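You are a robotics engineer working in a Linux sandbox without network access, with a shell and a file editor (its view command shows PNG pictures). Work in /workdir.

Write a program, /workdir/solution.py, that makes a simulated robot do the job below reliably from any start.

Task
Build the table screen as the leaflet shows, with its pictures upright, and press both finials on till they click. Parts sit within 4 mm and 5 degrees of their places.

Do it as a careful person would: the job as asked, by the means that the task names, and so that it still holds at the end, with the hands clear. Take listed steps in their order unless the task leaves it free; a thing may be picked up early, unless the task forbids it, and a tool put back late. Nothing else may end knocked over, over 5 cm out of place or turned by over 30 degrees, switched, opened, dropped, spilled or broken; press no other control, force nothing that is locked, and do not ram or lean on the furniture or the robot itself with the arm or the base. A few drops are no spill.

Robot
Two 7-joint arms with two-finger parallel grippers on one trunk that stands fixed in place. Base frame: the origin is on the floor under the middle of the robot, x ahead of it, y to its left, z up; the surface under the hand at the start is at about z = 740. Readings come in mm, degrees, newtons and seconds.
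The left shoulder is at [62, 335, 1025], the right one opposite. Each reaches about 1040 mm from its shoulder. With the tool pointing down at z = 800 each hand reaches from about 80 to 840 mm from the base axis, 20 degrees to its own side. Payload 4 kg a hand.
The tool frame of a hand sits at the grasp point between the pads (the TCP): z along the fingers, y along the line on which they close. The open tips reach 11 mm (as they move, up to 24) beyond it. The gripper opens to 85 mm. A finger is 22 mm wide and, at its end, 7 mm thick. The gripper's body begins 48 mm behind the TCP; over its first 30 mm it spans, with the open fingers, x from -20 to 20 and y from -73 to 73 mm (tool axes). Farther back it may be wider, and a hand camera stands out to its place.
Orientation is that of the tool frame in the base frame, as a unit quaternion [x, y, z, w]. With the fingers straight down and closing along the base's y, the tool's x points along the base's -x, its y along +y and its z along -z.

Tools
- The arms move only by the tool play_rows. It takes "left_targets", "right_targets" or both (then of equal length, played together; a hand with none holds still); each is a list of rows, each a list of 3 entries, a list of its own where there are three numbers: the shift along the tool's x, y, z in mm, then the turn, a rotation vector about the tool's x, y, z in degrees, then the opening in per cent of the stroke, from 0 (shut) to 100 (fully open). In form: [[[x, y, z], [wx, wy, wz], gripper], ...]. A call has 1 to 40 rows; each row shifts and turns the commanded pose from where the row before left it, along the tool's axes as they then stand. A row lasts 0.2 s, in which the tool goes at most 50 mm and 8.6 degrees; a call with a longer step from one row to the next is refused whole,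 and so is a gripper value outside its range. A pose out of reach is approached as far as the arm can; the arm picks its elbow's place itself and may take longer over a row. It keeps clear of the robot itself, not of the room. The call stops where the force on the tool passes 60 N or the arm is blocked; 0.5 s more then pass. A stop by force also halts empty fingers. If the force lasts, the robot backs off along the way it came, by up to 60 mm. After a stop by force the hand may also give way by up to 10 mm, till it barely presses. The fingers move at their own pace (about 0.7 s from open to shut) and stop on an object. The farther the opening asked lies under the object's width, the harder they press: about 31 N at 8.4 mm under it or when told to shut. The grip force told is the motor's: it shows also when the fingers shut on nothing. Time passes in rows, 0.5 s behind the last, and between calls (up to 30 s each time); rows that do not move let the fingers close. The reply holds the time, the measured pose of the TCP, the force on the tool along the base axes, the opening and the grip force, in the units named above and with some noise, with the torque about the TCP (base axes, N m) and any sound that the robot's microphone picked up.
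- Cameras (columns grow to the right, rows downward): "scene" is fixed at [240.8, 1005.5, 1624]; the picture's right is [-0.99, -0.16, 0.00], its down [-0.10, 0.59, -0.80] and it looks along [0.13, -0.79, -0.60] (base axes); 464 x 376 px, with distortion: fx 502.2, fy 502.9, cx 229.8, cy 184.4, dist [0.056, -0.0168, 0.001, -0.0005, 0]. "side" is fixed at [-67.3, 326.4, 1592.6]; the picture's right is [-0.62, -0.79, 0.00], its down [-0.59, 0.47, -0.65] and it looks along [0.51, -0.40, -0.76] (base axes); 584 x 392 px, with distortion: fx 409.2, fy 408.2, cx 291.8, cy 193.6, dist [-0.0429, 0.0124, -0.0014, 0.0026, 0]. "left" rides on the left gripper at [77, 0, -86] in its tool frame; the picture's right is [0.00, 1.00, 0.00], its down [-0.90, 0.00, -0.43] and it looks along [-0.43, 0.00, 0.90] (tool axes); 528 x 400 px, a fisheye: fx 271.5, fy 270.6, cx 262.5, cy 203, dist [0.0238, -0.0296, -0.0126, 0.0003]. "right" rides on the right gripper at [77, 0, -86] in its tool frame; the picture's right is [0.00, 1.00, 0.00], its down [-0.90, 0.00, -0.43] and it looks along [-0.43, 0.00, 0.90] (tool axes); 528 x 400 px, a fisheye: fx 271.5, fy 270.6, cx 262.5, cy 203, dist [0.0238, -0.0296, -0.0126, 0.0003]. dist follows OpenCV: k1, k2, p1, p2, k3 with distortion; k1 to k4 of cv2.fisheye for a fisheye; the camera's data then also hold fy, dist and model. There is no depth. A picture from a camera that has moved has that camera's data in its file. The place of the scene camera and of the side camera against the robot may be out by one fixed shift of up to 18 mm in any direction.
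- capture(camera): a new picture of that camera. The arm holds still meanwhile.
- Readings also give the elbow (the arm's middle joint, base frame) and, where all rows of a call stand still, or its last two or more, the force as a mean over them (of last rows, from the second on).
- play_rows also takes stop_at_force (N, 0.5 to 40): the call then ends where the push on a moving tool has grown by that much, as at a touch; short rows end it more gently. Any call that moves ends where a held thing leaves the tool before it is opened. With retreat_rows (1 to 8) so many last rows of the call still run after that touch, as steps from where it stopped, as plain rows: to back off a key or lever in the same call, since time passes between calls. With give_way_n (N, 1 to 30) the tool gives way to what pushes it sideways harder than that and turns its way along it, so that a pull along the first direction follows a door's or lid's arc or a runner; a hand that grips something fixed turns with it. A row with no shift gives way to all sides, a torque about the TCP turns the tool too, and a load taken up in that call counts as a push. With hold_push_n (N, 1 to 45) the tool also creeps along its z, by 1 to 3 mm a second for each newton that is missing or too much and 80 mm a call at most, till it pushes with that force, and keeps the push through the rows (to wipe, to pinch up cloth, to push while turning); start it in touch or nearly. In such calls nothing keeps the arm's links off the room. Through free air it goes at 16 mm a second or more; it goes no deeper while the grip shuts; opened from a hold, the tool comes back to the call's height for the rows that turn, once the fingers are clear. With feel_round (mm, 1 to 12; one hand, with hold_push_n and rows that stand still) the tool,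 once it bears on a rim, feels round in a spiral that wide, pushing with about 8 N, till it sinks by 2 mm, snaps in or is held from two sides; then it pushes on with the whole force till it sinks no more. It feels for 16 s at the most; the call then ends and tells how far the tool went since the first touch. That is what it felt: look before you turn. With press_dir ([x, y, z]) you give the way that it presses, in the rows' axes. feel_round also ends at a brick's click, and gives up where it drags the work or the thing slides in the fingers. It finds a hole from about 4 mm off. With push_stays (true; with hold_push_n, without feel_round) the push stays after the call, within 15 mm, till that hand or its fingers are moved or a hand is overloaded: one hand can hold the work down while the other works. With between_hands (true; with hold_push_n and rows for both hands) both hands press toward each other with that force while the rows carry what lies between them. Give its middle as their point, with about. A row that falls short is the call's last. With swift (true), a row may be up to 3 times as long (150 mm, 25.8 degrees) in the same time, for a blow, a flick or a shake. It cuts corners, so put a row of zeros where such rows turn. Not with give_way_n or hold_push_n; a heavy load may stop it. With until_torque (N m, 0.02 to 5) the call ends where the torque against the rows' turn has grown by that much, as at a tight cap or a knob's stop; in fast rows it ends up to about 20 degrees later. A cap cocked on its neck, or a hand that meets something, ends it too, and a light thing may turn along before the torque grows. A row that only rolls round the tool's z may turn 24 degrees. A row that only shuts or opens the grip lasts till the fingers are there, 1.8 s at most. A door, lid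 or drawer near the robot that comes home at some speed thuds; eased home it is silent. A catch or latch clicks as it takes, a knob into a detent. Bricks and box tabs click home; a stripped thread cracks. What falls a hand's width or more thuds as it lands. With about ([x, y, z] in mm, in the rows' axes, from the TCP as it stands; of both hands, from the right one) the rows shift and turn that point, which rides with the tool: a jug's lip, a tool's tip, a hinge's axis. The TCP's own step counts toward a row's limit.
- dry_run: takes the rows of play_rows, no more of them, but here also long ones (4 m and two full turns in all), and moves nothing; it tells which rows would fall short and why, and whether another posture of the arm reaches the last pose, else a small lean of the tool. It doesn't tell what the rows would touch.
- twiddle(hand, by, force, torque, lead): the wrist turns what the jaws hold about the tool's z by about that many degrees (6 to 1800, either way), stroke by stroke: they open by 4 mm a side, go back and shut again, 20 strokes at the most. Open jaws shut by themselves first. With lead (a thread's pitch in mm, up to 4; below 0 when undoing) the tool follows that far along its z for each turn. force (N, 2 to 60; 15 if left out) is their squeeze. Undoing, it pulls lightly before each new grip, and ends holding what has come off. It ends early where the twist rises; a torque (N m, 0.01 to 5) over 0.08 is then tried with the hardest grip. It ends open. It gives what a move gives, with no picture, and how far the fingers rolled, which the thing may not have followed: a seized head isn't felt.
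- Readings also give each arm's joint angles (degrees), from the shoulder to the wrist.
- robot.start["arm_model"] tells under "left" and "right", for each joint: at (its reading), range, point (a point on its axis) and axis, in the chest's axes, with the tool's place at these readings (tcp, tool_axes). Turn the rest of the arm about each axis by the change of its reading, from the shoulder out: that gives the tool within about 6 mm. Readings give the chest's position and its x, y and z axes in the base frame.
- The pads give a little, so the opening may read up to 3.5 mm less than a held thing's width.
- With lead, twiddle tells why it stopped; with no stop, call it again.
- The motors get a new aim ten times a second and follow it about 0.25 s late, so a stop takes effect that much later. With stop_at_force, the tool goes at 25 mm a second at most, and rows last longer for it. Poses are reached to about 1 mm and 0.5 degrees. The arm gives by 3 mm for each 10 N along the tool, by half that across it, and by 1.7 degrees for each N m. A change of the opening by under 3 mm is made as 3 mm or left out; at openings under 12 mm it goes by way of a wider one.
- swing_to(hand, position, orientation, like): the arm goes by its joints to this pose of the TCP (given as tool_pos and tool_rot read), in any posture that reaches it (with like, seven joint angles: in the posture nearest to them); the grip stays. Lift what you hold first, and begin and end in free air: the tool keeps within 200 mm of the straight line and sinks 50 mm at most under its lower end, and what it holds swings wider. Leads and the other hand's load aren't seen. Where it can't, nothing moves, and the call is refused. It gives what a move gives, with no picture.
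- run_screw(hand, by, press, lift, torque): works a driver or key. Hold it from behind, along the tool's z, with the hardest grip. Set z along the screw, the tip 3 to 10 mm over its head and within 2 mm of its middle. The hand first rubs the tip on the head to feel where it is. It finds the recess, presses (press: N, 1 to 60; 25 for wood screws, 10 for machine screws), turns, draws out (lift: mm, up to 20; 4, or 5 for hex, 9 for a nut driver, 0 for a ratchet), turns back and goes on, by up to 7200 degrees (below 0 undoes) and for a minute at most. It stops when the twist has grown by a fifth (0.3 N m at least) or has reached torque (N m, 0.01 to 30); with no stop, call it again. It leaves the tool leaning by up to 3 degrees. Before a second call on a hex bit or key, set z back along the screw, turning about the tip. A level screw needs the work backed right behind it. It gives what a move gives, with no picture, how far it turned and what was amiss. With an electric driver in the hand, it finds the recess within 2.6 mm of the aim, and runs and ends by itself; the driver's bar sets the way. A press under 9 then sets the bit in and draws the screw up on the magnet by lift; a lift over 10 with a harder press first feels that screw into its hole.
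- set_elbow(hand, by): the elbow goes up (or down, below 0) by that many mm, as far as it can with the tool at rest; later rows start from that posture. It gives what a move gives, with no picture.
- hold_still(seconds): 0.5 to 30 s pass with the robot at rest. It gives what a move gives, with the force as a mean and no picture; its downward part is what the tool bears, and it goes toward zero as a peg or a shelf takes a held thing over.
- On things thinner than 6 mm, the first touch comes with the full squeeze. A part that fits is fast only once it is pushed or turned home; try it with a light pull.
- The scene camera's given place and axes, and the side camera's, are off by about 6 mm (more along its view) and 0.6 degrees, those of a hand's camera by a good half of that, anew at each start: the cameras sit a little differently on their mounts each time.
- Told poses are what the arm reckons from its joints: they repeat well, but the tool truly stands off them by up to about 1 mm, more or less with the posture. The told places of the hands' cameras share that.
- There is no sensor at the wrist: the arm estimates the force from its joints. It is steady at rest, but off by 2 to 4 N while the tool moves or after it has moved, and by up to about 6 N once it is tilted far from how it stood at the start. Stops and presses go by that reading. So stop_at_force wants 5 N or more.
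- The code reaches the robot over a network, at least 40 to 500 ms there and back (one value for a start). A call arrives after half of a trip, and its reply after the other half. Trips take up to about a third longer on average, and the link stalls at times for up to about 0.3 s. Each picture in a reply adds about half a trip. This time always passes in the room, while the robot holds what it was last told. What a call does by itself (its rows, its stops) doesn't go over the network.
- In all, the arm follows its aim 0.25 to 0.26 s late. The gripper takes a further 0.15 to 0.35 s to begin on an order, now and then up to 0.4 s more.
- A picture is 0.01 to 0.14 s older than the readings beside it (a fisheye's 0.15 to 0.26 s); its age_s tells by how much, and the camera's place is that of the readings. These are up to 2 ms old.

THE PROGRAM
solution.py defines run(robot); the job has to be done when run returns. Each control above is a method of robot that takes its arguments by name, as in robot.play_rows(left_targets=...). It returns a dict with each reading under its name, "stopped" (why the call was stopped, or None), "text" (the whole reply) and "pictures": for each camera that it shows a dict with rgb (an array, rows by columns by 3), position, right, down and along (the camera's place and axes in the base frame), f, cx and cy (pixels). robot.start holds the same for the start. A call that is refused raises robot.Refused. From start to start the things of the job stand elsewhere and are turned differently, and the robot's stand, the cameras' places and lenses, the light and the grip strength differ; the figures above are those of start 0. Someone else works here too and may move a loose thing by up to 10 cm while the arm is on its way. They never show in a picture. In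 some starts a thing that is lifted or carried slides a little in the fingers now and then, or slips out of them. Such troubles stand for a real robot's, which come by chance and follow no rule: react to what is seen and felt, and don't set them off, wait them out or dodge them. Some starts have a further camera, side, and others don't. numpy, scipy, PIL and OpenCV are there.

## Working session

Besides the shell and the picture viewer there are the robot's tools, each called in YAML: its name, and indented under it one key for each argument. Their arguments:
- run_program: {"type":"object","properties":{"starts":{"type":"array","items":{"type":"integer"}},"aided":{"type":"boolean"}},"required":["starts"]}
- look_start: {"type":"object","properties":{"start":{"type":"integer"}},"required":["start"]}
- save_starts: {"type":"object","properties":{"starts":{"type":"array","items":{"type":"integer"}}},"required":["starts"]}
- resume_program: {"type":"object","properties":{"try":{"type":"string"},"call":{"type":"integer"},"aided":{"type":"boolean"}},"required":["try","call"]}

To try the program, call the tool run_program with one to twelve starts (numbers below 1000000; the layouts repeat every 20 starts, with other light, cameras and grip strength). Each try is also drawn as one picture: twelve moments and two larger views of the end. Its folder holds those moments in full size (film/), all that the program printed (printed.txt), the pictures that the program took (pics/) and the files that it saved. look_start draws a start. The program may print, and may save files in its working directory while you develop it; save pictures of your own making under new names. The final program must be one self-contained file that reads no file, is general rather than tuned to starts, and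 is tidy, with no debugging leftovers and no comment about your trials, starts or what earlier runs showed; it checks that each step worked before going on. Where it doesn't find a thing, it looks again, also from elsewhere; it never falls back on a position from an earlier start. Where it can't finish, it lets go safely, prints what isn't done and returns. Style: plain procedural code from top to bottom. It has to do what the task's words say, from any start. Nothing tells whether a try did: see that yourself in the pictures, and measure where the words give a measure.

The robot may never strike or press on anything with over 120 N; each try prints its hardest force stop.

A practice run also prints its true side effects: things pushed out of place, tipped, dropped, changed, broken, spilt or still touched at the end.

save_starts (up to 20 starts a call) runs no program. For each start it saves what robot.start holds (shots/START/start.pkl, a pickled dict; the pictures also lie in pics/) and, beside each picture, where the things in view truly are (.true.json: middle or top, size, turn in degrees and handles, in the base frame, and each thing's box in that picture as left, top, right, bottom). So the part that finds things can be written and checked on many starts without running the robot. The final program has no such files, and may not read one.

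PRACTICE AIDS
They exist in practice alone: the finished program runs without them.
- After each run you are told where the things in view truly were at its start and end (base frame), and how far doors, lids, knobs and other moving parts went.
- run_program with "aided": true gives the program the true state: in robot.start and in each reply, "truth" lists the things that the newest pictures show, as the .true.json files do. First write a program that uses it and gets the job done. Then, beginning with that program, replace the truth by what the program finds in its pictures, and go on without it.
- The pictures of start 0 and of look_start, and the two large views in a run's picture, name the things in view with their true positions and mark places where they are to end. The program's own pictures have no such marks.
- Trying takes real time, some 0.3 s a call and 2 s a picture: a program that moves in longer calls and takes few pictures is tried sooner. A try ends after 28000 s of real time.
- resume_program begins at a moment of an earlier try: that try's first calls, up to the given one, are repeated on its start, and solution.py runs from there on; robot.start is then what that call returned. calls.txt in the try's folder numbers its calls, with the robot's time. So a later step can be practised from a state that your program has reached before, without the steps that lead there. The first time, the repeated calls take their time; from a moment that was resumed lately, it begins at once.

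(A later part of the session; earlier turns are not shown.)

```bash
cd /workdir; cat > tools/t11.py <<'EOF'
import sys; sys.path.insert(0,'tools')
from dbg import *
m=module(); R=Run(m,'023_start52')
sn=[x for x in R.S if x[0]=='survey'][-1]; print(sn[0],sn[1]); R.restore(sn)
for h in m.HANDS:
    a=m.arms[h]; print(h,m.where(h)[:3,3],m.where(h)[:3,2],a['joints'],a['width'], m.aimed(h)[:3,3])
    print(a['range'].T)
hand='right'; others=m.obstacles(hand); arm=m.arms[hand]
print('clear',m.clearance_along(hand,[m.aimed(hand)],others), [(o['kind'],round(m.distance_between(o,m.hand_at(m.aimed(hand),arm['width'])),1)) for o in others])
for x,y,z in ((430, 480, 1100), (400, 350, 1100), (300, 380, 1050), (330, 620, 1100), (520, 330, 1180), (500, 200, 1180)):
    for yaw in (100,180,0):
        pose=m.tool_at(x,-y,z,-yaw)
        print(x,y,z,yaw,m.clearance_along(hand,[pose],others),len(list(m.postures(hand,[pose],others))),len(list(m.ways_to(hand,pose,()))))
print(m.of_kind('wall')[0]['pose'][:3,3])
print([ (l['kind'],round(m.clearance(l,others),1)) for l in m.limbs(hand,arm['joints'])], m.comfortable(hand,arm['joints'],others))
EOF
OMP_NUM_THREADS=1 python3 tools/t11.py; python3 tools/calls.py runs/023_start52 712 722
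```

```text
survey 721
left [ 430.16  480.68 1099.94] [-0. -0. -1.] [-19.8  11.7   3.1  83.3  -0.6  85.1 103.1] 85.1 [ 430.  480. 1100.]
[[-175. -126. -175.    2. -175. -117. -175.]
 [ 175.  126.  175.  145.  175.  117.  175.]]
right [388.18  12.69 971.38] [-0.02  1.    0.02] [  29.    57.4   32.1  128.    80.1 -117.7  175.7] 29.2 [388.28  12.59 971.28]
[[-175. -126. -175.    2. -175. -117. -175.]
 [ 175.  126.  175.  145.  175.  117.  175.]]
clear 4.1040054580324785 [('table', 60.0), ('mast', 60.0), ('wall', 60.0), ('base', 60.0), ('brace', 60.0), ('brace', 60.0), ('brace', 60.0), ('brace', 60.0), ('post', np.float64(8.6)), ('post', np.float64(40.5)), ('narrow panel', 60.0), ('middle rail', 60.0), ('plum panel', np.float64(23.5)), ('top rail', np.float64(6.5)), ('leaflet', 60.0), ('post board', 60.0), ('panel board', 60.0), ('finial', np.float64(4.1)), ('upper arm', 60.0), ('forearm', 60.0), ('hand', 60.0)]
430 480 1100 100 45.0 7 0
430 480 1100 180 45.0 7 0
430 480 1100 0 45.0 5 0
400 350 1100 100 45.0 7 0
400 350 1100 180 45.0 7 0
400 350 1100 0 45.0 2 0
300 380 1050 100 45.0 3 0
300 380 1050 180 45.0 3 0
300 380 1050 0 45.0 3 0
330 620 1100 100 -14.974716606150878 0 0
330 620 1100 180 -14.98076211353316 0 0
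330 620 1100 0 -14.98076211353316 0 0
520 330 1180 100 45.0 5 0
520 330 1180 180 45.0 5 0
520 330 1180 0 45.0 2 0
500 200 1180 100 45.0 5 0
500 200 1180 180 45.0 5 0
500 200 1180 0 45.0 3 0
[   0. -640.  740.]
[('upper arm', 45.0), ('forearm', 45.0)] False
712 capture left
713 play_ r 1483.7 14r [ 9.5 -0.6 -0.2] [-0.1 -6.7  0.4] g0 {'stop_at_force': 35} -> [385.5  32.9 960. ] F [-2.4 -0.5 12.1] w 17.6 28.8 q [  33   60   32  128   75 -119  175] ['heard: snap']
714 play_ r 1485.5 1r [0 0 0] [0 0 0] g35  -> [385.4  33.  960. ] F [-1.1  1.5 -1.5] w 29.2 0.1 q [  33   60   32  128   75 -119  176] 
715 play_ r 1486.9 4r [-12.    0.1   0.3] [0. 0. 0.] g35  -> [385.6  31.9 963.9] F [-0.8 -1.  -3.5] w 29.2 0.0 q [  30   57   29  129   76 -114  175] 
716 play_ r 1488.2 3r [-8.1  0.2  1.1] [-0.6 -1.2 -0.3] g35  -> [385.1  33.3 971.5] F [ 0.   1.6 -4.7] w 29.2 0.0 q [  29   56   27  128   77 -114  175] 
717 play_ r 1489.9 9r [  0.   0. -65.] [0. 0. 0.] g35 {'stop_at_force': 10} -> [387.7  12.4 971.7] F [-0.9  0.5 -3.2] w 29.2 0.0 q [  29   57   32  128   80 -118  176] 
718 hold_still 1491.0 [(85.1, [-2.2, -1.1, 0.7]), (29.2, [-0.9, 0.6, -3.2])]
719 capture right
720 capture left
721 swing l 1495.1 [-22.2  11.8   0.   83.1   0.   85.1 102.2] -> [ 429.3  480.2 1100.1] F [ 0.1 -0.8 -0.4] w 85.1 0.0 q [-20  12   3  83  -1  85 103] 
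```

```bash
cd /workdir; python3 tools/calls.py runs/023_start52 665 711 0 | grep -v -e capture -e hold_still | cut -c1-200
```

```text
665 play_ r 1414.5 1r [0 0 0] [0 0 0] g0  -> [ 404.9 -492.9  767.7] F [0.  2.  0.3] w 17.6 28.2 q [-31  40  -2 111  -8  37 148] 
666 play_ r 1417.5 12r [  9.2   0.  -54.3] [0. 0. 0.] g0 {'stop_at_force': 20} -> [ 404.7 -493.   823. ] F [-0.9  1.2 -3.3] w 17.6 29.0 q [-30  33   0 109  -8  46 148] 
667 play_ r 1420.5 9r [  41.2   -0.1 -241.5] [0. 0. 0.] g0  -> [ 404.  -493.3 1067.7] F [ 0.8  1.3 -2.8] w 17.6 28.8 q [-31  16  -1  85  -6  87 142] 
668 swing r 1425.3 [-10.1  18.8  -0.2 105.4  41.6   7.7 144.5] -> [ 678.1 -464.3 1048.1] F [ 0.7 -0.8 -4. ] w 17.6 28.3 q [-11  19  -2 105  42   8 144] 
669 swing r 1430.7 [ 10.5  22.3   0.  125.5  89.1 -71.6 146.5] -> [ 382.4   29.5 1068. ] F [-0.5  0.6 -3.2] w 17.6 29.4 q [  9  22  -2 126  89 -71 147] 
670 play_ r 1431.7 2r [56.2  0.  15. ] [0. 0. 0.] g0  -> [ 382.4   29.9 1009.3] F [-1.2  0.8 -2.2] w 17.6 28.6 q [  8  31  -3 128  85 -71 159] 
671 swing l 1435.0 [ -5.7  37.6   0.   93.7 -47.9  94.8  61.3] -> [ 417.8  134.7 1011.8] F [-2.3 -0.7  0.5] w 85.1 0.0 q [ -7  38  -3  94 -47  94  60] 
675 play_ r 1437.9 1r [ 0.8  0.5 -0.3] [ 0.1 -2.9  0. ] g0 {'stop_at_force': 10} -> [ 381.8   29.7 1008.4] F [ 0.4  0.9 -3.4] w 17.6 28.4 q [  7  34  -3 129  84 -74 163] 
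676 play_ r 1440.4 9r [25.   0.   5.3] [0. 0. 0.] g0 {'stop_at_force': 8} -> [381.7  28.8 982.8] F [-1.1  1.9 -2.6] w 17.6 29.1 q [  8  38  -2 130  83 -75 168] 
680 play_ r 1443.4 1r [ 0.3 -0.1  0.9] [-0.1 -3.2  0. ] g0 {'stop_at_force': 10} -> [381.8  30.3 982.6] F [-0.2  1.2 -4.3] w 17.6 28.9 q [  7  41  -3 130  82 -78 171] 
681 play_ r 1445.5 8r [11.8  0.   1.8] [0. 0. 0.] g0 {'stop_at_force': 7} -> [381.9  30.2 976.7] F [ 1.1  1.2 -1.5] w 17.6 29.0 q [  7  43  -3 130  82 -78 173] 
682 play_ r 1446.7 3r [-7.9  0.  -1.2] [0. 0. 0.] g0  -> [381.9  29.9 985.1] F [ 1.2  0.2 -5.7] w 17.6 28.8 q [  7  41  -3 130  82 -78 172] 
686 play_ r 1449.7 1r [ 2.2 -0.1  0.2] [0.1 0.6 0.1] g0 {'stop_at_force': 10} -> [381.9  29.9 982. ] F [-1.1  2.6 -3.1] w 17.6 28.8 q [  7  41  -3 130  82 -77 171] 
687 play_ r 1451.9 9r [11.8  0.   2. ] [0. 0. 0.] g0 {'stop_at_force': 7} -> [381.8  30.2 976.9] F [-2.1  0.9 -1.9] w 17.6 28.6 q [  7  42  -3 130  82 -78 172] 
688 play_ r 1453.1 3r [-7.9  0.  -1.3] [0. 0. 0.] g0  -> [382.   30.  985.1] F [-0.6  2.2 -3. ] w 17.6 28.6 q [  7  40  -3 130  82 -77 170] 
692 play_ r 1456.1 1r [ 1.6 -0.6  1.5] [0.3 0.  0. ] g0 {'stop_at_force': 10} -> [383.2  30.6 982.9] F [-0.9  1.1 -4.2] w 17.6 28.9 q [  7  41  -3 130  81 -77 171] 
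693 play_ r 1458.5 9r [11.8  0.   2. ] [0. 0. 0.] g0 {'stop_at_force': 7} -> [383.1  31.2 976.7] F [-1.2  0.3 -5.2] w 17.6 28.6 q [  7  42  -4 130  81 -77 173] 
694 play_ r 1459.7 3r [-7.9  0.  -1.3] [0. 0. 0.] g0  -> [383.   31.3 984.7] F [-1.1  1.  -4.4] w 17.6 29.5 q [  7  40  -4 130  81 -77 171] 
698 play_ r 1462.7 1r [2.1 1.6 0.4] [ 1.  -1.4  0.2] g0 {'stop_at_force': 10} -> [381.8  30.6 982.5] F [-2.5  0.4 -4.3] w 17.6 29.1 q [  7  42  -4 131  80 -78 174] 
699 play_ r 1464.9 8r [11.9 -0.1  1.7] [0. 0. 0.] g0 {'stop_at_force': 7} -> [381.1  31.6 976.5] F [-0.3  0.1 -3.6] w 17.6 28.8 q [  7  43  -4 131  80 -78 175] 
700 play_ r 1466.1 3r [-7.9  0.  -1.1] [0. 0. 0.] g0  -> [381.1  31.5 984.2] F [-2.   0.1 -4.6] w 17.6 29.1 q [  7  42  -4 131  80 -78 174] 
704 play_ r 1469.1 1r [ 2.4 -1.4 -2.5] [-2.2  0.9 -0.4] g0 {'stop_at_force': 10} -> [382.3  28.6 982.6] F [-0.4  1.3 -4.5] w 17.6 28.4 q [  6  41  -4 129  84 -77 170] 
705 play_ r 1471.5 9r [11.9  0.   1.8] [0. 0. 0.] g0 {'stop_at_force': 7} -> [382.2  28.4 970.3] F [-1.4  1.  -3. ] w 17.6 28.4 q [  6  44  -4 129  83 -77 173] 
709 play_ r 1478.1 19r [12.5  0.5  3.2] [ 0.8 -4.   0.1] g0 {'stop_at_force': 35} -> [381.5  29.6 964.5] F [-0.9  1.1  8.5] w 17.6 28.7 q [  27   51   25  130   78 -104  175] 
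```

```bash
cd /workdir; for s in 42 50 43 53; do echo == $s; grep -v "stop:" runs/023_start$s/notes.txt | grep -A14 -m1 -e "DROP" >/dev/null; grep -n -e DROP -e TROUBLE -e around -e "HAND OVER" -e LAID runs/023_start$s/notes.txt | tail -32 | cut -c1-170; done; ls runs/023_start42 | head -20
```

```text
== 42
4:[39 t96] DROP brace 0.7 [333. -41. 872.]
5:[42 t100] seat_part TROUBLE the brace slipped out of the right hand
6:[42 t100] fit_part TROUBLE the brace slipped out of the right hand
16:[113 t275] DROP brace 1 [253.  64. 938.]
18:[116 t279] seat_part TROUBLE the brace slipped out of the right hand
19:[116 t279] fit_part TROUBLE the brace slipped out of the right hand
21:[152 t373] look_around TROUBLE the brace is no longer where it was
22:[152 t373] fit_part TROUBLE the brace is no longer where it was
24:[188 t458] look_around TROUBLE the brace is no longer where it was
25:[188 t458] fit_part TROUBLE the brace is no longer where it was
27:[224 t566] look_around TROUBLE the brace is no longer where it was
28:[224 t566] fit_part TROUBLE the brace is no longer where it was
30:[251 t627] around - brace 0.0 0.57 d [ 0.  0.  0.  0.  0. -0.] E[-10.4  19.   -8.4] y129.0 t0.0/35 
31:[251 t627] fit_part TROUBLE there is no way to take the brace
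33:[286 t733] look_around TROUBLE the brace is no longer where it was
34:[286 t733] fit_part TROUBLE the brace is no longer where it was
36:[322 t823] look_around TROUBLE the brace is no longer where it was
37:[322 t823] fit_part TROUBLE the brace is no longer where it was
39:[358 t932] look_around TROUBLE the brace is no longer where it was
40:[358 t932] fit_part TROUBLE the brace is no longer where it was
42:[394 t1020] around - brace 0.0 0.4 d [ 3.3  1.8 -0.  -0.  -0.   4. ] E[-13.9  23.   -8.4] y131.5 t0.0/35 
43:[394 t1020] fit_part TROUBLE there is no way to take the brace
45:[430 t1106] look_around TROUBLE the brace is no longer where it was
46:[430 t1106] fit_part TROUBLE the brace is no longer where it was
== 50
4:[37 t99] DROP brace 0.7 [ 433. -201.  873.]
5:[40 t103] seat_part TROUBLE the brace slipped out of the right hand
6:[40 t103] fit_part TROUBLE the brace slipped out of the right hand
8:[78 t202] look_around TROUBLE the brace is no longer where it was
9:[78 t202] fit_part TROUBLE the brace is no longer where it was
11:[116 t294] look_around TROUBLE the brace is no longer where it was
12:[116 t294] fit_part TROUBLE the brace is no longer where it was
14:[153 t407] around - brace 0.0 0.45 d [ 1.1  3.7  1.  -0.4 -2.6 -0.3] E[  0.9  15.4 -21.7] y91.1 t90.4/90 
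15:[153 t407] fit_part TROUBLE there is no way to take the brace
17:[190 t504] look_around TROUBLE the brace is no longer where it was
18:[190 t504] fit_part TROUBLE the brace is no longer where it was
20:[228 t596] look_around TROUBLE the brace is no longer where it was
21:[228 t596] fit_part TROUBLE the brace is no longer where it was
23:[266 t690] look_around TROUBLE the brace is no longer where it was
24:[266 t690] fit_part TROUBLE the brace is no longer where it was
26:[303 t808] around - brace 0.0 0.43 d [ 0.6 -1.3 -1.2 -0.2  0.   5.8] E[  2.8  14.9 -16.7] y88.9 t90.2/90 
30:[316 t834] lay_down TROUBLE there is no room to lay the brace down
31:[316 t834] fit_part TROUBLE there is no room to lay the brace down
32:[316 t834] HAND OVER False
33:[316 t834] lay_down TROUBLE there is no room to lay the brace down
34:[316 t834] fit_part TROUBLE there is no room to lay the brace down
36:[331 t870] HAND OVER False
37:[331 t870] lay_down TROUBLE there is no room to lay the brace down
38:[331 t870] fit_part TROUBLE there is no room to lay the brace down
39:[332 t877] lay_down TROUBLE there is no room to lay the brace down
== 43
36:[218 t398] DROP post 0.3 [ 565. -248. 1052.]
38:[221 t402] seat_part TROUBLE the post slipped out of the right hand
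39:[221 t402] fit_part TROUBLE the post slipped out of the right hand
41:[247 t456] around - post 0.0 0.6 d [ 0. -0.  0. -0.  0. -0.] E[  35.5  387.4 -104. ] y-178.3 t90.0/0 
42:[247 t456] fit_part TROUBLE there is no way to take the post
44:[273 t525] around - post 0.0 0.57 d [ 0.  0.  0. -0.  0.  0.] E[  34.2  385.8 -104. ] y-170.7 t90.0/0 
45:[273 t525] fit_part TROUBLE there is no way to take the post
47:[299 t619] around - post 0.0 0.59 d [ 0. -0.  0.  0.  0. -0.] E[  17.6  341.3 -104. ] y173.1 t90.0/0 
48:[299 t619] fit_part TROUBLE there is no way to take the post
50:[325 t691] around - post 0.0 0.6 d [ 0.  0. -0. -0. -0. -0.] E[  17.7  342.6 -104. ] y168.0 t90.0/0 
51:[325 t691] fit_part TROUBLE there is no way to take the post
53:[351 t765] around - post 0.0 0.6 d [-0.  0.  0. -0. -0. -0.] E[  17.9  343.  -104. ] y166.4 t90.0/0 
54:[351 t765] fit_part TROUBLE there is no way to take the post
56:[377 t836] around - post 0.0 0.53 d [ 0. -0.  0.  0. -0. -0.] E[  17.4  343.  -104. ] y168.5 t90.0/0 
57:[377 t836] fit_part TROUBLE there is no way to take the post
59:[403 t931] around - post 0.0 0.57 d [ 0.  0. -0.  0. -0. -0.] E[  18.1  342.5 -103.6] y107.9 t85.9/0 
60:[403 t931] fit_part TROUBLE there is no way to take the post
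62:[429 t1002] around - post 0.0 0.58 d [ 0.  0.  0. -0.  0. -0.] E[  18.2  342.3 -103.6] y107.5 t85.9/0 
63:[429 t1002] fit_part TROUBLE there is no way to take the post
65:[455 t1076] around - post 0.0 0.57 d [ 0.  0.  0. -0. -0. -0.] E[  18.1  342.5 -103.6] y107.5 t85.9/0 
66:[455 t1076] fit_part TROUBLE there is no way to take the post
== 53
203:[1084 t2372] LAID DOWN
204:[1093 t2384] around - brace 0.0 0.8 d [-0.2 -0.6  0.1 -0.1  0.2  0.1] E[ 0.1 -1.4  0. ] y-116.6 t90.0/90 
207:[1102 t2402] HAND OVER False
208:[1106 t2413] LAID DOWN
209:[1115 t2425] around - brace 0.0 0.8 d [ 0.2 -0.4  0.2 -0.1 -0.1  0.1] E[-0.  -0.8 -0. ] y-116.6 t90.0/90 
212:[1124 t2444] HAND OVER False
213:[1128 t2455] LAID DOWN
214:[1137 t2466] around - brace 0.0 0.77 d [-0.2 -0.6  0.6 -0.1  0.3  0.1] E[-0.  -0.9  0. ] y-115.6 t90.0/90 
217:[1146 t2484] HAND OVER False
218:[1150 t2496] LAID DOWN
219:[1150 t2496] fit_part TROUBLE no hand can bring the brace to its seat
221:[1186 t2602] around - brace 0.0 0.79 d [-0.3 -0.6  0.6 -0.1  0.3  0.1] E[-0.2 -0.8  0. ] y-115.5 t90.0/90 
224:[1195 t2621] HAND OVER False
225:[1199 t2632] LAID DOWN
226:[1208 t2643] around - brace 0.0 0.78 d [ 0.1 -0.3  0.4 -0.1  0.2  0.1] E[ 0.6 -0.5  0. ] y-115.5 t90.0/90 
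229:[1217 t2662] HAND OVER False
230:[1221 t2673] LAID DOWN
231:[1230 t2685] around - brace 0.0 0.8 d [ 0.2 -0.  -0.5 -0.  -0.3 -0. ] E[ 0.4 -0.9  0.3] y-115.5 t90.0/90 
234:[1239 t2703] HAND OVER False
235:[1243 t2714] LAID DOWN
236:[1252 t2726] around - brace 0.0 0.78 d [-0.2 -0.2  0.2 -0.2  0.  -0. ] E[ 0.4 -0.5  0. ] y-116.4 t90.0/90 
239:[1261 t2744] HAND OVER False
240:[1265 t2754] LAID DOWN
241:[1274 t2766] around - brace 0.0 0.77 d [ 0.  -0.4  0.3 -0.2  0.3 -0. ] E[ 0.1 -1.  -0. ] y-116.1 t90.0/90 
244:[1283 t2784] HAND OVER False
245:[1287 t2795] LAID DOWN
246:[1287 t2795] fit_part TROUBLE no hand can bring the brace to its seat
248:[1323 t2904] around - brace 0.0 0.8 d [-0.3 -0.4  0.6  0.   0.  -0.2] E[ 0.2 -0.4  0. ] y-116.2 t90.0/90 
251:[1332 t2923] HAND OVER False
252:[1336 t2934] LAID DOWN
253:[1345 t2946] around - brace 0.0 0.78 d [ 0.3 -0.4  0.3 -0.1  0.3  0.1] E[ 0.4 -1.  -0. ] y-116.3 t90.0/90 
257:[1354 t2964] fit_part TROUBLE the brace slipped out of the right hand
calls.txt
film
film.png
log.pkl
notes.txt
pics
printed.txt
snaps.pkl
solution.py
```

```bash
cd /workdir; cat > tools/t12.py <<'EOF'
import sys; sys.path.insert(0,'tools')
from dbg import *
# crops round the true place of a thing in the look_around views
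ims=[]
for arg in sys.argv[1:]:
    run,call,name=arg.split(':'); m=module(); R=Run(m,run); call=int(call)
    sn=[x for x in R.S if x[0]=='look_around' and x[1]<call][-1]; it=R.restore(sn)[0]
    V=[];T=[]
    for i in range(sn[1]+1,call+1):
        if R.L[i][0]=='hold_still': R.i=i-1; V+=m.look(R,R.L[i+1][1]['camera']); T+=R.truth
    R.truth=T; t=R.true(it); print(run,t)
    for v in V:
        p=m.project(v,np.array(t['centre'],float)); r=70
        ims.append(draw(m,v,[],[],scale=3,crop=(p[0]-r,p[1]-r,p[0]+r,p[1]+r)))
pack(ims,width=1300)
EOF
OMP_NUM_THREADS=1 python3 tools/t12.py 023_start42:251:b 023_start50:153:b
```

```text
023_start42 {'name': 'carved brace', 'centre': [274.0, 49.0, 806.0], 'size': [10.0, 45.0, 77.0], 'yaw': -111.0, 'tilt': 35, 'foot_top_z': [761.0, 850.0]}
023_start50 {'name': 'carved brace', 'centre': [381.0, -194.0, 763.0], 'size': [10.0, 45.0, 77.0], 'yaw': -96.0, 'tilt': 90, 'foot_top_z': [740.0, 785.0]}
```

View /workdir/v/a.png

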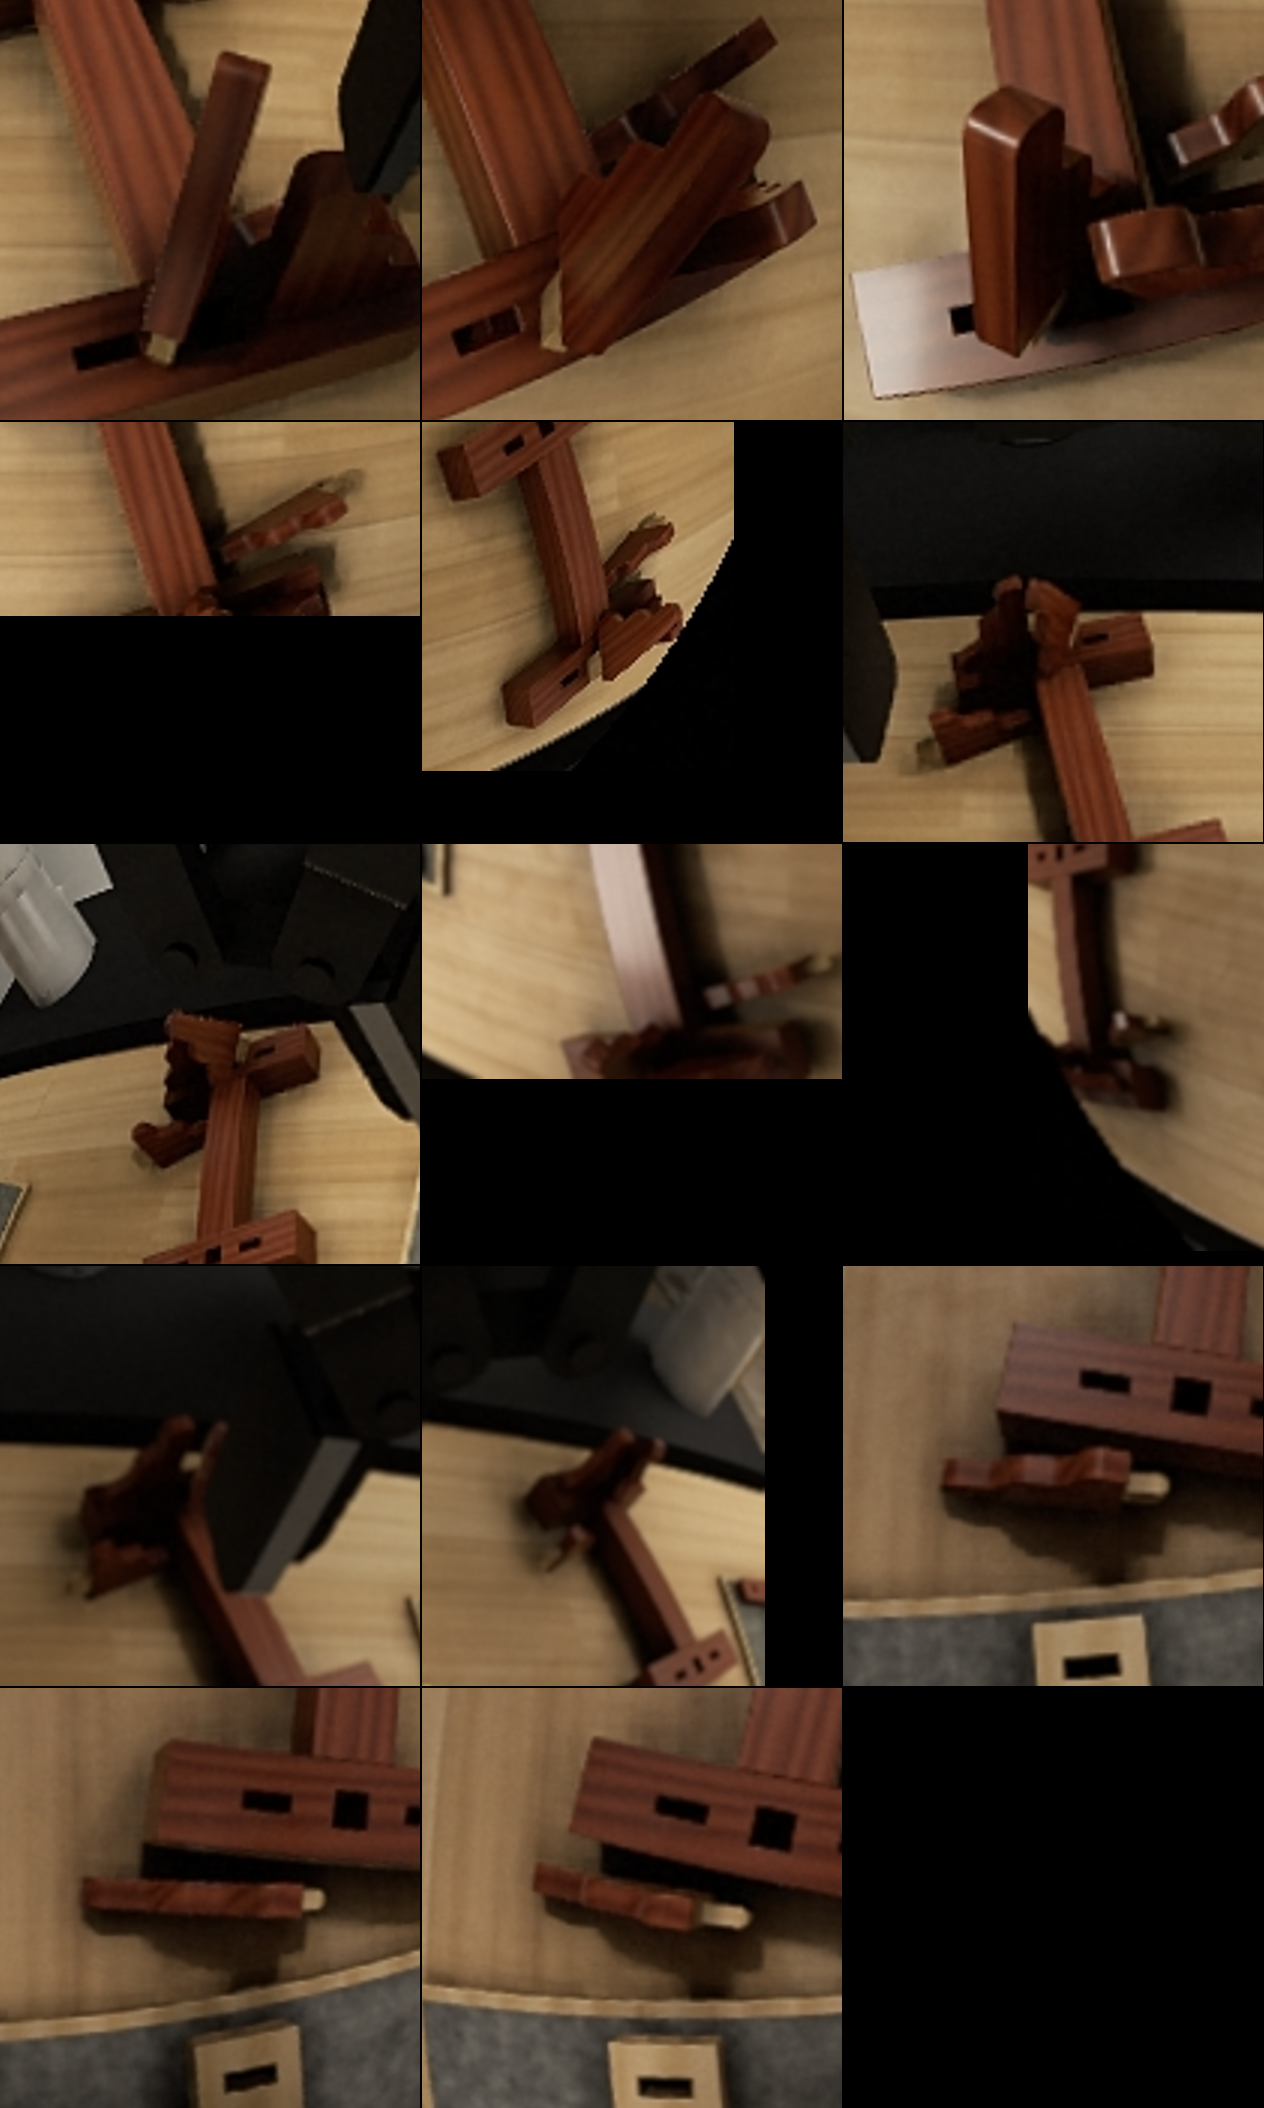

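```bash
cd /workdir; for d in runs/0{12,16,17,18,20}_*; do grep -H "slipped out" $d/notes.txt 2>/dev/null | grep -v fit_part | cut -c1-140; done; cat tools/slides.py | head -30; cat tools/mockall.sh; sed -n 1,200p tools/mock.py
```

```text
runs/017_start19/notes.txt:[341 t654] seat_part TROUBLE the plum panel slipped out of the left hand
import sys,pickle,numpy as np
from scipy.spatial.transform import Rotation as R
np.set_printoptions(precision=1,suppress=True,linewidth=220)
for d in sys.argv[1:]:
    L=pickle.load(open(d+'/log.pkl','rb'))
    print('==',d)
    last={}
    for i,(n,k,o) in enumerate(L):
        if not isinstance(o,dict) or n=='capture' or not o.get('truth'): continue
        for h in('left','right'):
            if o[h+'_grip_force']<10: last.pop(h,None); continue
            p=np.array(o[h+'_tool_pos']); r=R.from_quat(o[h+'_tool_rot']).as_matrix()
            T=[t for t in o['truth'] if t['name'] not in('screen base','screen leaflet','post board','panel board')]
            if h in last: T=[t for t in T if t['name']==last[h][0]]
            if not T: continue
            t=min(T,key=lambda t:np.linalg.norm(r.T@(np.array(t['centre'])-p)-last[h][1]) if h in last else np.linalg.norm((np.array(t['centre'])-p)*[1,1,.2]))
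            loc=r.T@(np.array(t['centre'])-p)
            if h in last and np.linalg.norm(loc-last[h][1])>2.5: print(i,n[:5],h[0],t['name'],last[h][1],'->',loc,'tilt',last[h][2],t['tilt'],'grip',o[h+'_grip_force'],'w',o[h+'_gripper_width'],'stop' if o.get('stopped') else '')
            last[h]=(t['name'],loc,t['tilt'])
#!/bin/bash
cd /workdir; export OMP_NUM_THREADS=1 OPENBLAS_NUM_THREADS=1
echo ${@:-$(seq 0 19)} | tr ' ' '\n' | xargs -P 2 -n 1 python3 tools/mock.py 2>&1
"""kinematic mock: no pictures, perception stubbed by the recorded scene"""
import sys; sys.path.insert(0,'/workdir/tools')
from dbg import *
from scipy.spatial.transform import Rotation as Ro
class Mock:
    class Refused(Exception): pass
    def __init__(s,m,st):
        s.m=m; s.start=st; m.set_up_arms(st); s.n=0; s.t=0; s.calls=[]
        s.a={h:dict(pose=a['pose'],q=a['joints'],w=85.) for h,a in m.arms.items()}; s.width=None
    def reply(s):
        r={'stopped':None,'text':'heard: snap'}; s.n+=1
        for h,a in s.a.items(): r.update({h+'_tool_pos':a['pose'][:3,3],h+'_tool_rot':Ro.from_matrix(a['pose'][:3,:3]).as_quat(),h+'_joint angles':a['q'],h+'_gripper_width':a['w'],h+'_ft_force':np.zeros(3)})
        return r
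    def play_rows(s,**k):
        for h,a in s.a.items():
            for row in k.get(h+'_targets',[]):
                assert np.linalg.norm(row[0])<=50 and np.linalg.norm(row[1])<=8.6 and 0<=row[2]<=100
                a['pose']=a['pose']@s.m.nudge(row[0]+row[1]); q=s.m.solve(h,a['pose'],a['q']); s.t+=.2
                if q is None or abs(q-a['q']).max()>60 or (abs(q)>s.m.arms[h]['range'][:,1]).any(): print('      !!IK trouble',h,q,a['q'])
                if q is not None: a['q']=q
                if row[2]>0: a['w']=row[2]*.85
                elif s.width: a['w']=s.width; s.width=None
        s.t+=.8; return s.reply()
    def swing_to(s,hand,position,orientation,like):
        a=s.a[hand]; T=s.m.shift(*position); T[:3,:3]=Ro.from_quat(orientation).as_matrix(); s.t+=1+abs(a['q']-like).max()/22
        a['pose']=T; a['q']=np.array(like); s.calls.append((hand,np.round(position),np.round(like))); return s.reply()
    def hold_still(s,seconds): s.t+=1; return s.reply()
def scene_of(m,s):
    if os.path.exists(f'/workdir/v/scene{s}.pkl') and s not in(8,17): S=pickle.load(open(f'/workdir/v/scene{s}.pkl','rb'))[0]
    else: S=[]
    L=pickle.load(open(rundir(s)+'/log.pkl','rb')); truth={}
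    for t in L[0][2]['truth']+[t for e in L[1:] if isinstance(e[2],dict) for t in e[2].get('truth',[])]:
        if all(np.linalg.norm(np.subtract(t['centre'],o['centre']))>15 for o in truth.get(t['name'],[])): truth.setdefault(t['name'],[]).append(t)
    sh,tu=m.shift,m.turn; out=[]
    def flat(t,off): return sh(*t['centre'][:2],740)@tu(z=t['yaw']+off)
    out.append(('base',flat(truth['screen base'][0],0)))
    out+=[x for x in S if x[0]=='leaflet'] or [('leaflet',flat(truth['screen leaflet'][0],90))]
    for k in m.RACKS:
        P=flat(truth[k][0],90); out.append((k,P)); out+=[(p,P@x) for p,x in m.RACKS[k]]
    t=truth['middle rail'][0]; out.append(('middle rail',sh(*t['centre'])@tu(z=t['yaw'])@tu(x=t['tilt'])@sh(z=-7)))
    t=truth['top rail'][0]; out+=[x for x in S if x[0]=='top rail'] or [('top rail',sh(*t['centre'])@tu(z=t['yaw'])@tu(x=t['tilt'])@sh(z=-18))]
    for t in truth['brass finial']: out.append(('finial',sh(*t['centre'])@tu(z=t['yaw']+(90 if t['tilt']!=90 else 0))@tu(y=90)@sh(z=-14.5)))
    return L[0][2],out
def trial(s,edit=None,verbose=False):
    m=module(); st,S=scene_of(m,s); r=Mock(m,st)
    if edit: S=edit(m,S)
    def rec(views):
        if not m.of_kind('base'): m.scene.extend(m.thing(*x) for x in S)
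    m.fit=lambda *a,**k:[1]; m.find_base=lambda *a:True; m.recognise=rec; m.look=lambda robot,*h:[robot.hold_still(.5)][:0]; m.look_closely=lambda *a:(0,0); m.measure_in_hand=lambda *a,**k:1; m.find_again=lambda *a:(0,0)
    def cs(robot,hand,item,seat): item['seat'],item['pose']=seat,m.the_base()['pose']@seat
    m.check_seat=cs
    co=m.close_on
    def close_on(robot,hand,item,grasp,*a): r.width=grasp['width']; return co(robot,hand,item,grasp,*a)
    m.close_on=close_on; sp=m.seat_part; info=[]
    def seat_part(robot,hand,item,seat,drop):
        t=time.time(); n=len(r.calls); g=m.inverse(m.arms[hand]['grip']); sp(robot,hand,item,seat,drop)
        info.append(f"{item['kind'][:3]}:{hand[0]}{np.degrees(np.arccos(-g[2,2])):.0f}/{len(r.calls)-n}")
    m.seat_part=seat_part
    for nm in('hand_over','lay_down'):
        def w(*a,f=getattr(m,nm),nm=nm): o=f(*a); info.append(nm.upper()+str(o or '')); return o
        setattr(m,nm,w)
    if not verbose: m.print=lambda *a,**k:None if str(a[0]).startswith(('The screen',)) else print('    ',*a)
    if os.environ.get('FIRST'):
        def pr(*a):
            if str(a[0]).startswith('Trying'): raise KeyboardInterrupt(a[0])
        m.print=pr
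    t=time.time()
    try: m.run(r); res='ok'
    except (m.Trouble,KeyboardInterrupt) as e: res=str(e)
    print(s,res,'cpu',round(time.time()-t),'sim',round(r.t),'calls',r.n,'swings',len(r.calls),' '.join(info),flush=True); return m,r
if __name__=='__main__':
    for s in map(int,sys.argv[1:]): trial(s)
```

```bash
cd /workdir; for d in runs/0{12,16,17,18,20}_*; do grep -H -i -e "slipped" -e "leaves the tool" -e "left the tool" $d/printed.txt 2>/dev/null | head -2| cut -c1-140; done; ls runs/020_start29; grep -v "stop:" runs/020_start29/notes.txt | grep -B3 -A3 -m2 TROUBLE | cut -c1-200; for s in 20 22 27 28 29 31 32 34 35 36 38 39; do echo $s $(cat runs/020_start$s/printed.txt | head -4 | cut -c1-70 | tr '\n' '|'); done
```

```text
runs/017_start1/printed.txt:Trying again: the middle rail slipped out of the left hand
runs/017_start19/printed.txt:Trying again: the plum panel slipped out of the left hand
runs/020_start29/printed.txt:Trying again: the narrow panel slipped out of the left hand
runs/020_start31/printed.txt:Trying again: the narrow panel slipped out of the left hand
calls.txt
film
film.png
log.pkl
notes.txt
pics
printed.txt
snaps.pkl
solution.py
[32 t103] close r brace [1.23 0.53] 0.84 d [ 1.2  0.4  0.   0.   0.  -0.5] E[0.7 1.5 0.6] y-0.6 t0.0/0 
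[36 t112] grip r brace 10.1 cost 0.0
[42 t125] meas r brace 0.0 0.71 d [-1.8 -0.2 -8.7  0.1  5.8  0. ] E[ 0.4  1.3 -0.3] y-0.2 t6.0/6 | base E[ 0.4  1.3 -0.2] y-0.2 t0.0/0
[43 t128] seat_part TROUBLE the brace has slid in the fingers
[43 t128] fit_part TROUBLE the brace has slid in the fingers
[50 t147] meas r brace 1.0 0.77 d [ 0.6  0.4  0.7 -0.  -0.5  0. ] E[1.  1.2 0.3] y-0.2 t0.4/0 | base E[0.4 1.2 0. ] y-0.2 t0.0/0
[55 t155] meas r brace 1.0 0.74 d [-0.1 -0.2  0.   0.  -0.5 -0. ] E[ 0.7  0.6 -0.1] y-0.2 t0.6/0 | base E[0.5 1.1 0.1] y-0.3 t0.0/0
[60 t162] meas r brace 1.0 0.75 d [-0.   0.  -0.  -0.   0.2 -0. ] E[0.8 1.4 0.2] y-0.2 t0.1/0 | base E[0.4 1.1 0. ] y-0.3 t0.0/0
20 Trying again: the finial has slid in the fingers|The screen is built.|real 1475 cpu 62 sim 949.6|
22 The screen is built.|real 1526 cpu 64 sim 1017.0|
27 Trying again: the middle rail has slid in the fingers|Trying again: the middle rail has slid in the fingers|The screen is built.|real 1797 cpu 82 sim 1162.6|
28 The screen is built.|real 1536 cpu 61 sim 925.0|
29 Trying again: the brace has slid in the fingers|Trying again: the brace has slid in the fingers|Trying again: the narrow panel slipped out of the left hand|Trying again: no narrow panel is to be seen|
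31 Trying again: the narrow panel slipped out of the left hand|Trying again: no narrow panel is to be seen|Trying again: no narrow panel is to be seen|Trying again: no narrow panel is to be seen|
32 Trying again: there is no way to take the middle rail|Trying again: the right hand has no clear way out|Trying again: the right hand has no clear way out|Trying again: the right hand has no clear way out|
34 The screen is built.|real 1792 cpu 84 sim 1096.5|
35 Trying again: the right hand has no clear way|The screen is built.|real 1514 cpu 72 sim 1008.7|
36 The screen is built.|real 1478 cpu 62 sim 997.0|
38 The screen is built.|real 1539 cpu 70 sim 989.0|
39 The screen is built.|real 1600 cpu 66 sim 1091.9|
```

```bash
cd /workdir; grep -v stop: runs/023_start53/notes.txt | grep -n -e DROP -e "HAND OVER" -e grip | head -12 | cut -c1-150; cat > tools/t13.py <<'EOF'
import sys; sys.path.insert(0,'tools')
from dbg import *
from itertools import islice
m=module(); R=Run(m,'023_start53')
sn=[x for x in R.S if x[0]=='hand_over'][1]; print(sn[0],sn[1]); giver,item,seat=R.restore(sn)
print(giver,m.where(giver)[:3,3],m.arms[giver]['width'],m.middle_of(m.the_base()))
hold=m.present_grasp(giver); print(hold)
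G=list(m.takeovers(giver,item,seat,hold)); print(len(G),[g['cost'] for g in G])
for g in G[:6]:
    print(g['pose'][:3,2],g['pose'][:3,0],len(list(m.meeting_poses(giver,item,g))))
print([(g['cost'],g['pose'][:3,2],g['pose'][:3,0],g['width']) for g in m.grasps('brace')])
EOF
OMP_NUM_THREADS=1 python3 tools/t13.py
```

```text
3:[35 t95] grip r brace 10.1 cost 0.0
9:[71 t160] grip r brace 10.1 cost 0.0
15:[106 t217] grip r brace 10.1 cost 1.0
16:[111 t233] DROP brace 0 [ 413. -301. 1009.]
21:[150 t339] grip r brace 10.1 cost 0.0
27:[185 t403] grip r brace 10.1 cost 0.0
28:[187 t408] DROP brace 0 [ 409. -362.  974.]
34:[237 t550] grip r brace 30.0 cost -9.823808343211915
38:[259 t588] grip r brace 30.0 cost 3.0
39:[260 t591] HAND OVER False
43:[281 t625] grip r brace 30.0 cost 3.0
44:[282 t628] HAND OVER False
hand_over 282
right [ 480.67 -480.74  820.49] 30.0 [443.33  96.04 756.52]
{'pose': array([[-0.  , -1.  , -0.  , -3.  ],
       [-0.  , -0.  , -1.  , 20.67],
       [ 1.  ,  0.  ,  0.  , 32.  ],
       [ 0.  ,  0.  ,  0.  ,  1.  ]]), 'width': 30.0, 'rough': False}
0 []
[(np.float64(0.0), array([ 0.,  0., -1.]), array([ 1., -0.,  0.]), 10), (np.float64(0.0), array([ 0.,  0., -1.]), array([-1.,  0.,  0.]), 10), (np.float64(1.0), array([-0.14,  0.  , -0.99]), array([ 0.99,  0.  , -0.14]), 10), (np.float64(1.0), array([-0.14,  0.  , -0.99]), array([-0.99,  0.  ,  0.14]), 10), (np.float64(1.0), array([ 0.14,  0.  , -0.99]), array([ 0.99, -0.  ,  0.14]), 10), (np.float64(1.0), array([ 0.14,  0.  , -0.99]), array([-0.99,  0.  , -0.14]), 10), (np.float64(2.0), array([-0.28,  0.  , -0.96]), array([ 0.96,  0.  , -0.28]), 10), (np.float64(2.0), array([-0.28,  0.  , -0.96]), array([-0.96,  0.  ,  0.28]), 10), (np.float64(2.0), array([ 0.28,  0.  , -0.96]), array([ 0.96, -0.  ,  0.28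]), 10), (np.float64(2.0), array([ 0.28,  0.  , -0.96]), array([-0.96,  0.  , -0.28]), 10), (np.float64(3.0), array([-0.5 ,  0.  , -0.87]), array([ 0.87,  0.  , -0.5 ]), 10), (np.float64(3.0), array([-0.5 ,  0.  , -0.87]), array([-0.87,  0.  ,  0.5 ]), 10), (np.float64(3.0), array([ 0.5 ,  0.  , -0.87]), array([ 0.87, -0.  ,  0.5 ]), 10), (np.float64(3.0), array([ 0.5 ,  0.  , -0.87]), array([-0.87,  0.  , -0.5 ]), 10), (np.float64(3.0), array([0., 1., 0.]), array([0., 0., 1.]), 30), (np.float64(3.0), array([ 0., -1.,  0.]), array([-0.,  0.,  1.]), 30), (np.float64(3.5), array([0., 1., 0.]), array([ 0.,  0., -1.]), 30), (np.float64(3.5), array([ 0., -1.,  0.]), array([ 0.,  0., -1.]), 30), (np.float64(4.0), array([-0.87,  0.  , -0.5 ]), array([-0.5 ,  0.  ,  0.87]), 10), (np.float64(4.0), array([ 0.87,  0.  , -0.5 ]), array([ 0.5 , -0.  ,  0.87]), 10), (np.float64(4.5), array([-0.87,  0.  , -0.5 ]), array([ 0.5 ,  0.  , -0.87]), 10), (np.float64(4.5), array([ 0.87,  0.  , -0.5 ]), array([-0.5 ,  0.  , -0.87]), 10), (np.float64(5.0), array([-1.,  0., -0.]), array([-0.,  0.,  1.]), 10), (np.float64(5.5), array([-1.,  0., -0.]), array([ 0.,  0., -1.]), 10)]
```

```bash
cd /workdir; for s in 40 41 42 43 44 45 46 47 48 50 52 53; do echo "$s: $(grep -v stop: runs/023_start$s/notes.txt | grep -e DROP -e 'HAND OVER' -e LAID -e ' grip ' -e ' around ' | grep -A7 'DROP brace' | grep -v -e '^--' | sed -e 's/\[[0-9]* t[0-9]*\] //' -e 's/around - \([a-z]*\).* E.* y\(.*\)/see \1 \2/' -e 's/cost \(.....\).*/\1/' | head -12 | tr '\n' '|')"; done
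```

```text
40: DROP brace 0 [ 404. -244.  940.]|grip r brace 10.0 cost 1.0|grip r brace 10.0 cost 0.0|grip r brace 10.0 cost 0.0|grip r post 20.1 cost 0.0|DROP post lift [ 502. -226.  963.]|grip r post 20.1 cost 0.0|grip l narrow panel 5.6 cost 1.0|
41: DROP brace lift [ 386. -320.  850.]|grip r brace 10.0 cost 0.0|grip r post 20.0 cost 0.0|grip r post 20.0 cost 0.0|DROP post 1 [ 263.   65. 1191.]|see post 121.3 t90.1/119 |see post 154.7 t88.7/119 |see post 157.2 t88.7/119 |
42: DROP brace 0.7 [333. -41. 872.]|grip r brace 9.9 cost 0.0|grip r brace 9.9 cost 0.0|DROP brace 1 [253.  64. 938.]|see brace 129.0 t0.0/35 |see brace 131.5 t0.0/35 |
43: 
44: DROP brace 1 [ 471.  186. 1008.]|grip r post 20.0 cost 0.0|grip r post 20.0 cost 2.0|grip l narrow panel 5.6 cost 1.0|see middle -0.6 t0.0/0 |grip l middle rail 16.7 cost 2.0|grip l plum panel 5.6 cost 0.0|see top -0.3 t0.0/0 |
45: DROP brace 0 [ 467. -301.  939.]|grip r brace 10.0 cost 1.0|grip r brace 10.0 cost 0.0|grip r brace 10.0 cost 0.0|grip r post 20.0 cost 0.0|grip r post 20.0 cost 0.0|grip l narrow panel 5.6 cost 1.0|DROP narrow panel 0 [ 508.  383. 1063.]|
46: 
47: DROP brace 0 [ 464. -412.  939.]|grip r brace 10.0 cost 0.0|grip r post 20.0 cost 0.0|grip r post 20.0 cost 0.0|grip l narrow panel 5.6 cost 1.0|see middle -0.5 t1.9/0 |grip l middle rail 17.2 cost 18.0|HAND OVER False|
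48: 
50: DROP brace 0.7 [ 433. -201.  873.]|see brace 91.1 t90.4/90 |see brace 88.9 t90.2/90 |grip r brace 10.1 -0.38|HAND OVER False|HAND OVER False|
52: 
53: DROP brace 0 [ 413. -301. 1009.]|grip r brace 10.1 cost 0.0|grip r brace 10.1 cost 0.0|DROP brace 0 [ 409. -362.  974.]|see brace -138.9 t97.5/97 |grip r brace 30.0 -9.82|LAID DOWN|see brace 62.4 t90.0/90 |grip r brace 30.0 cost 3.0|HAND OVER False|LAID DOWN|
```

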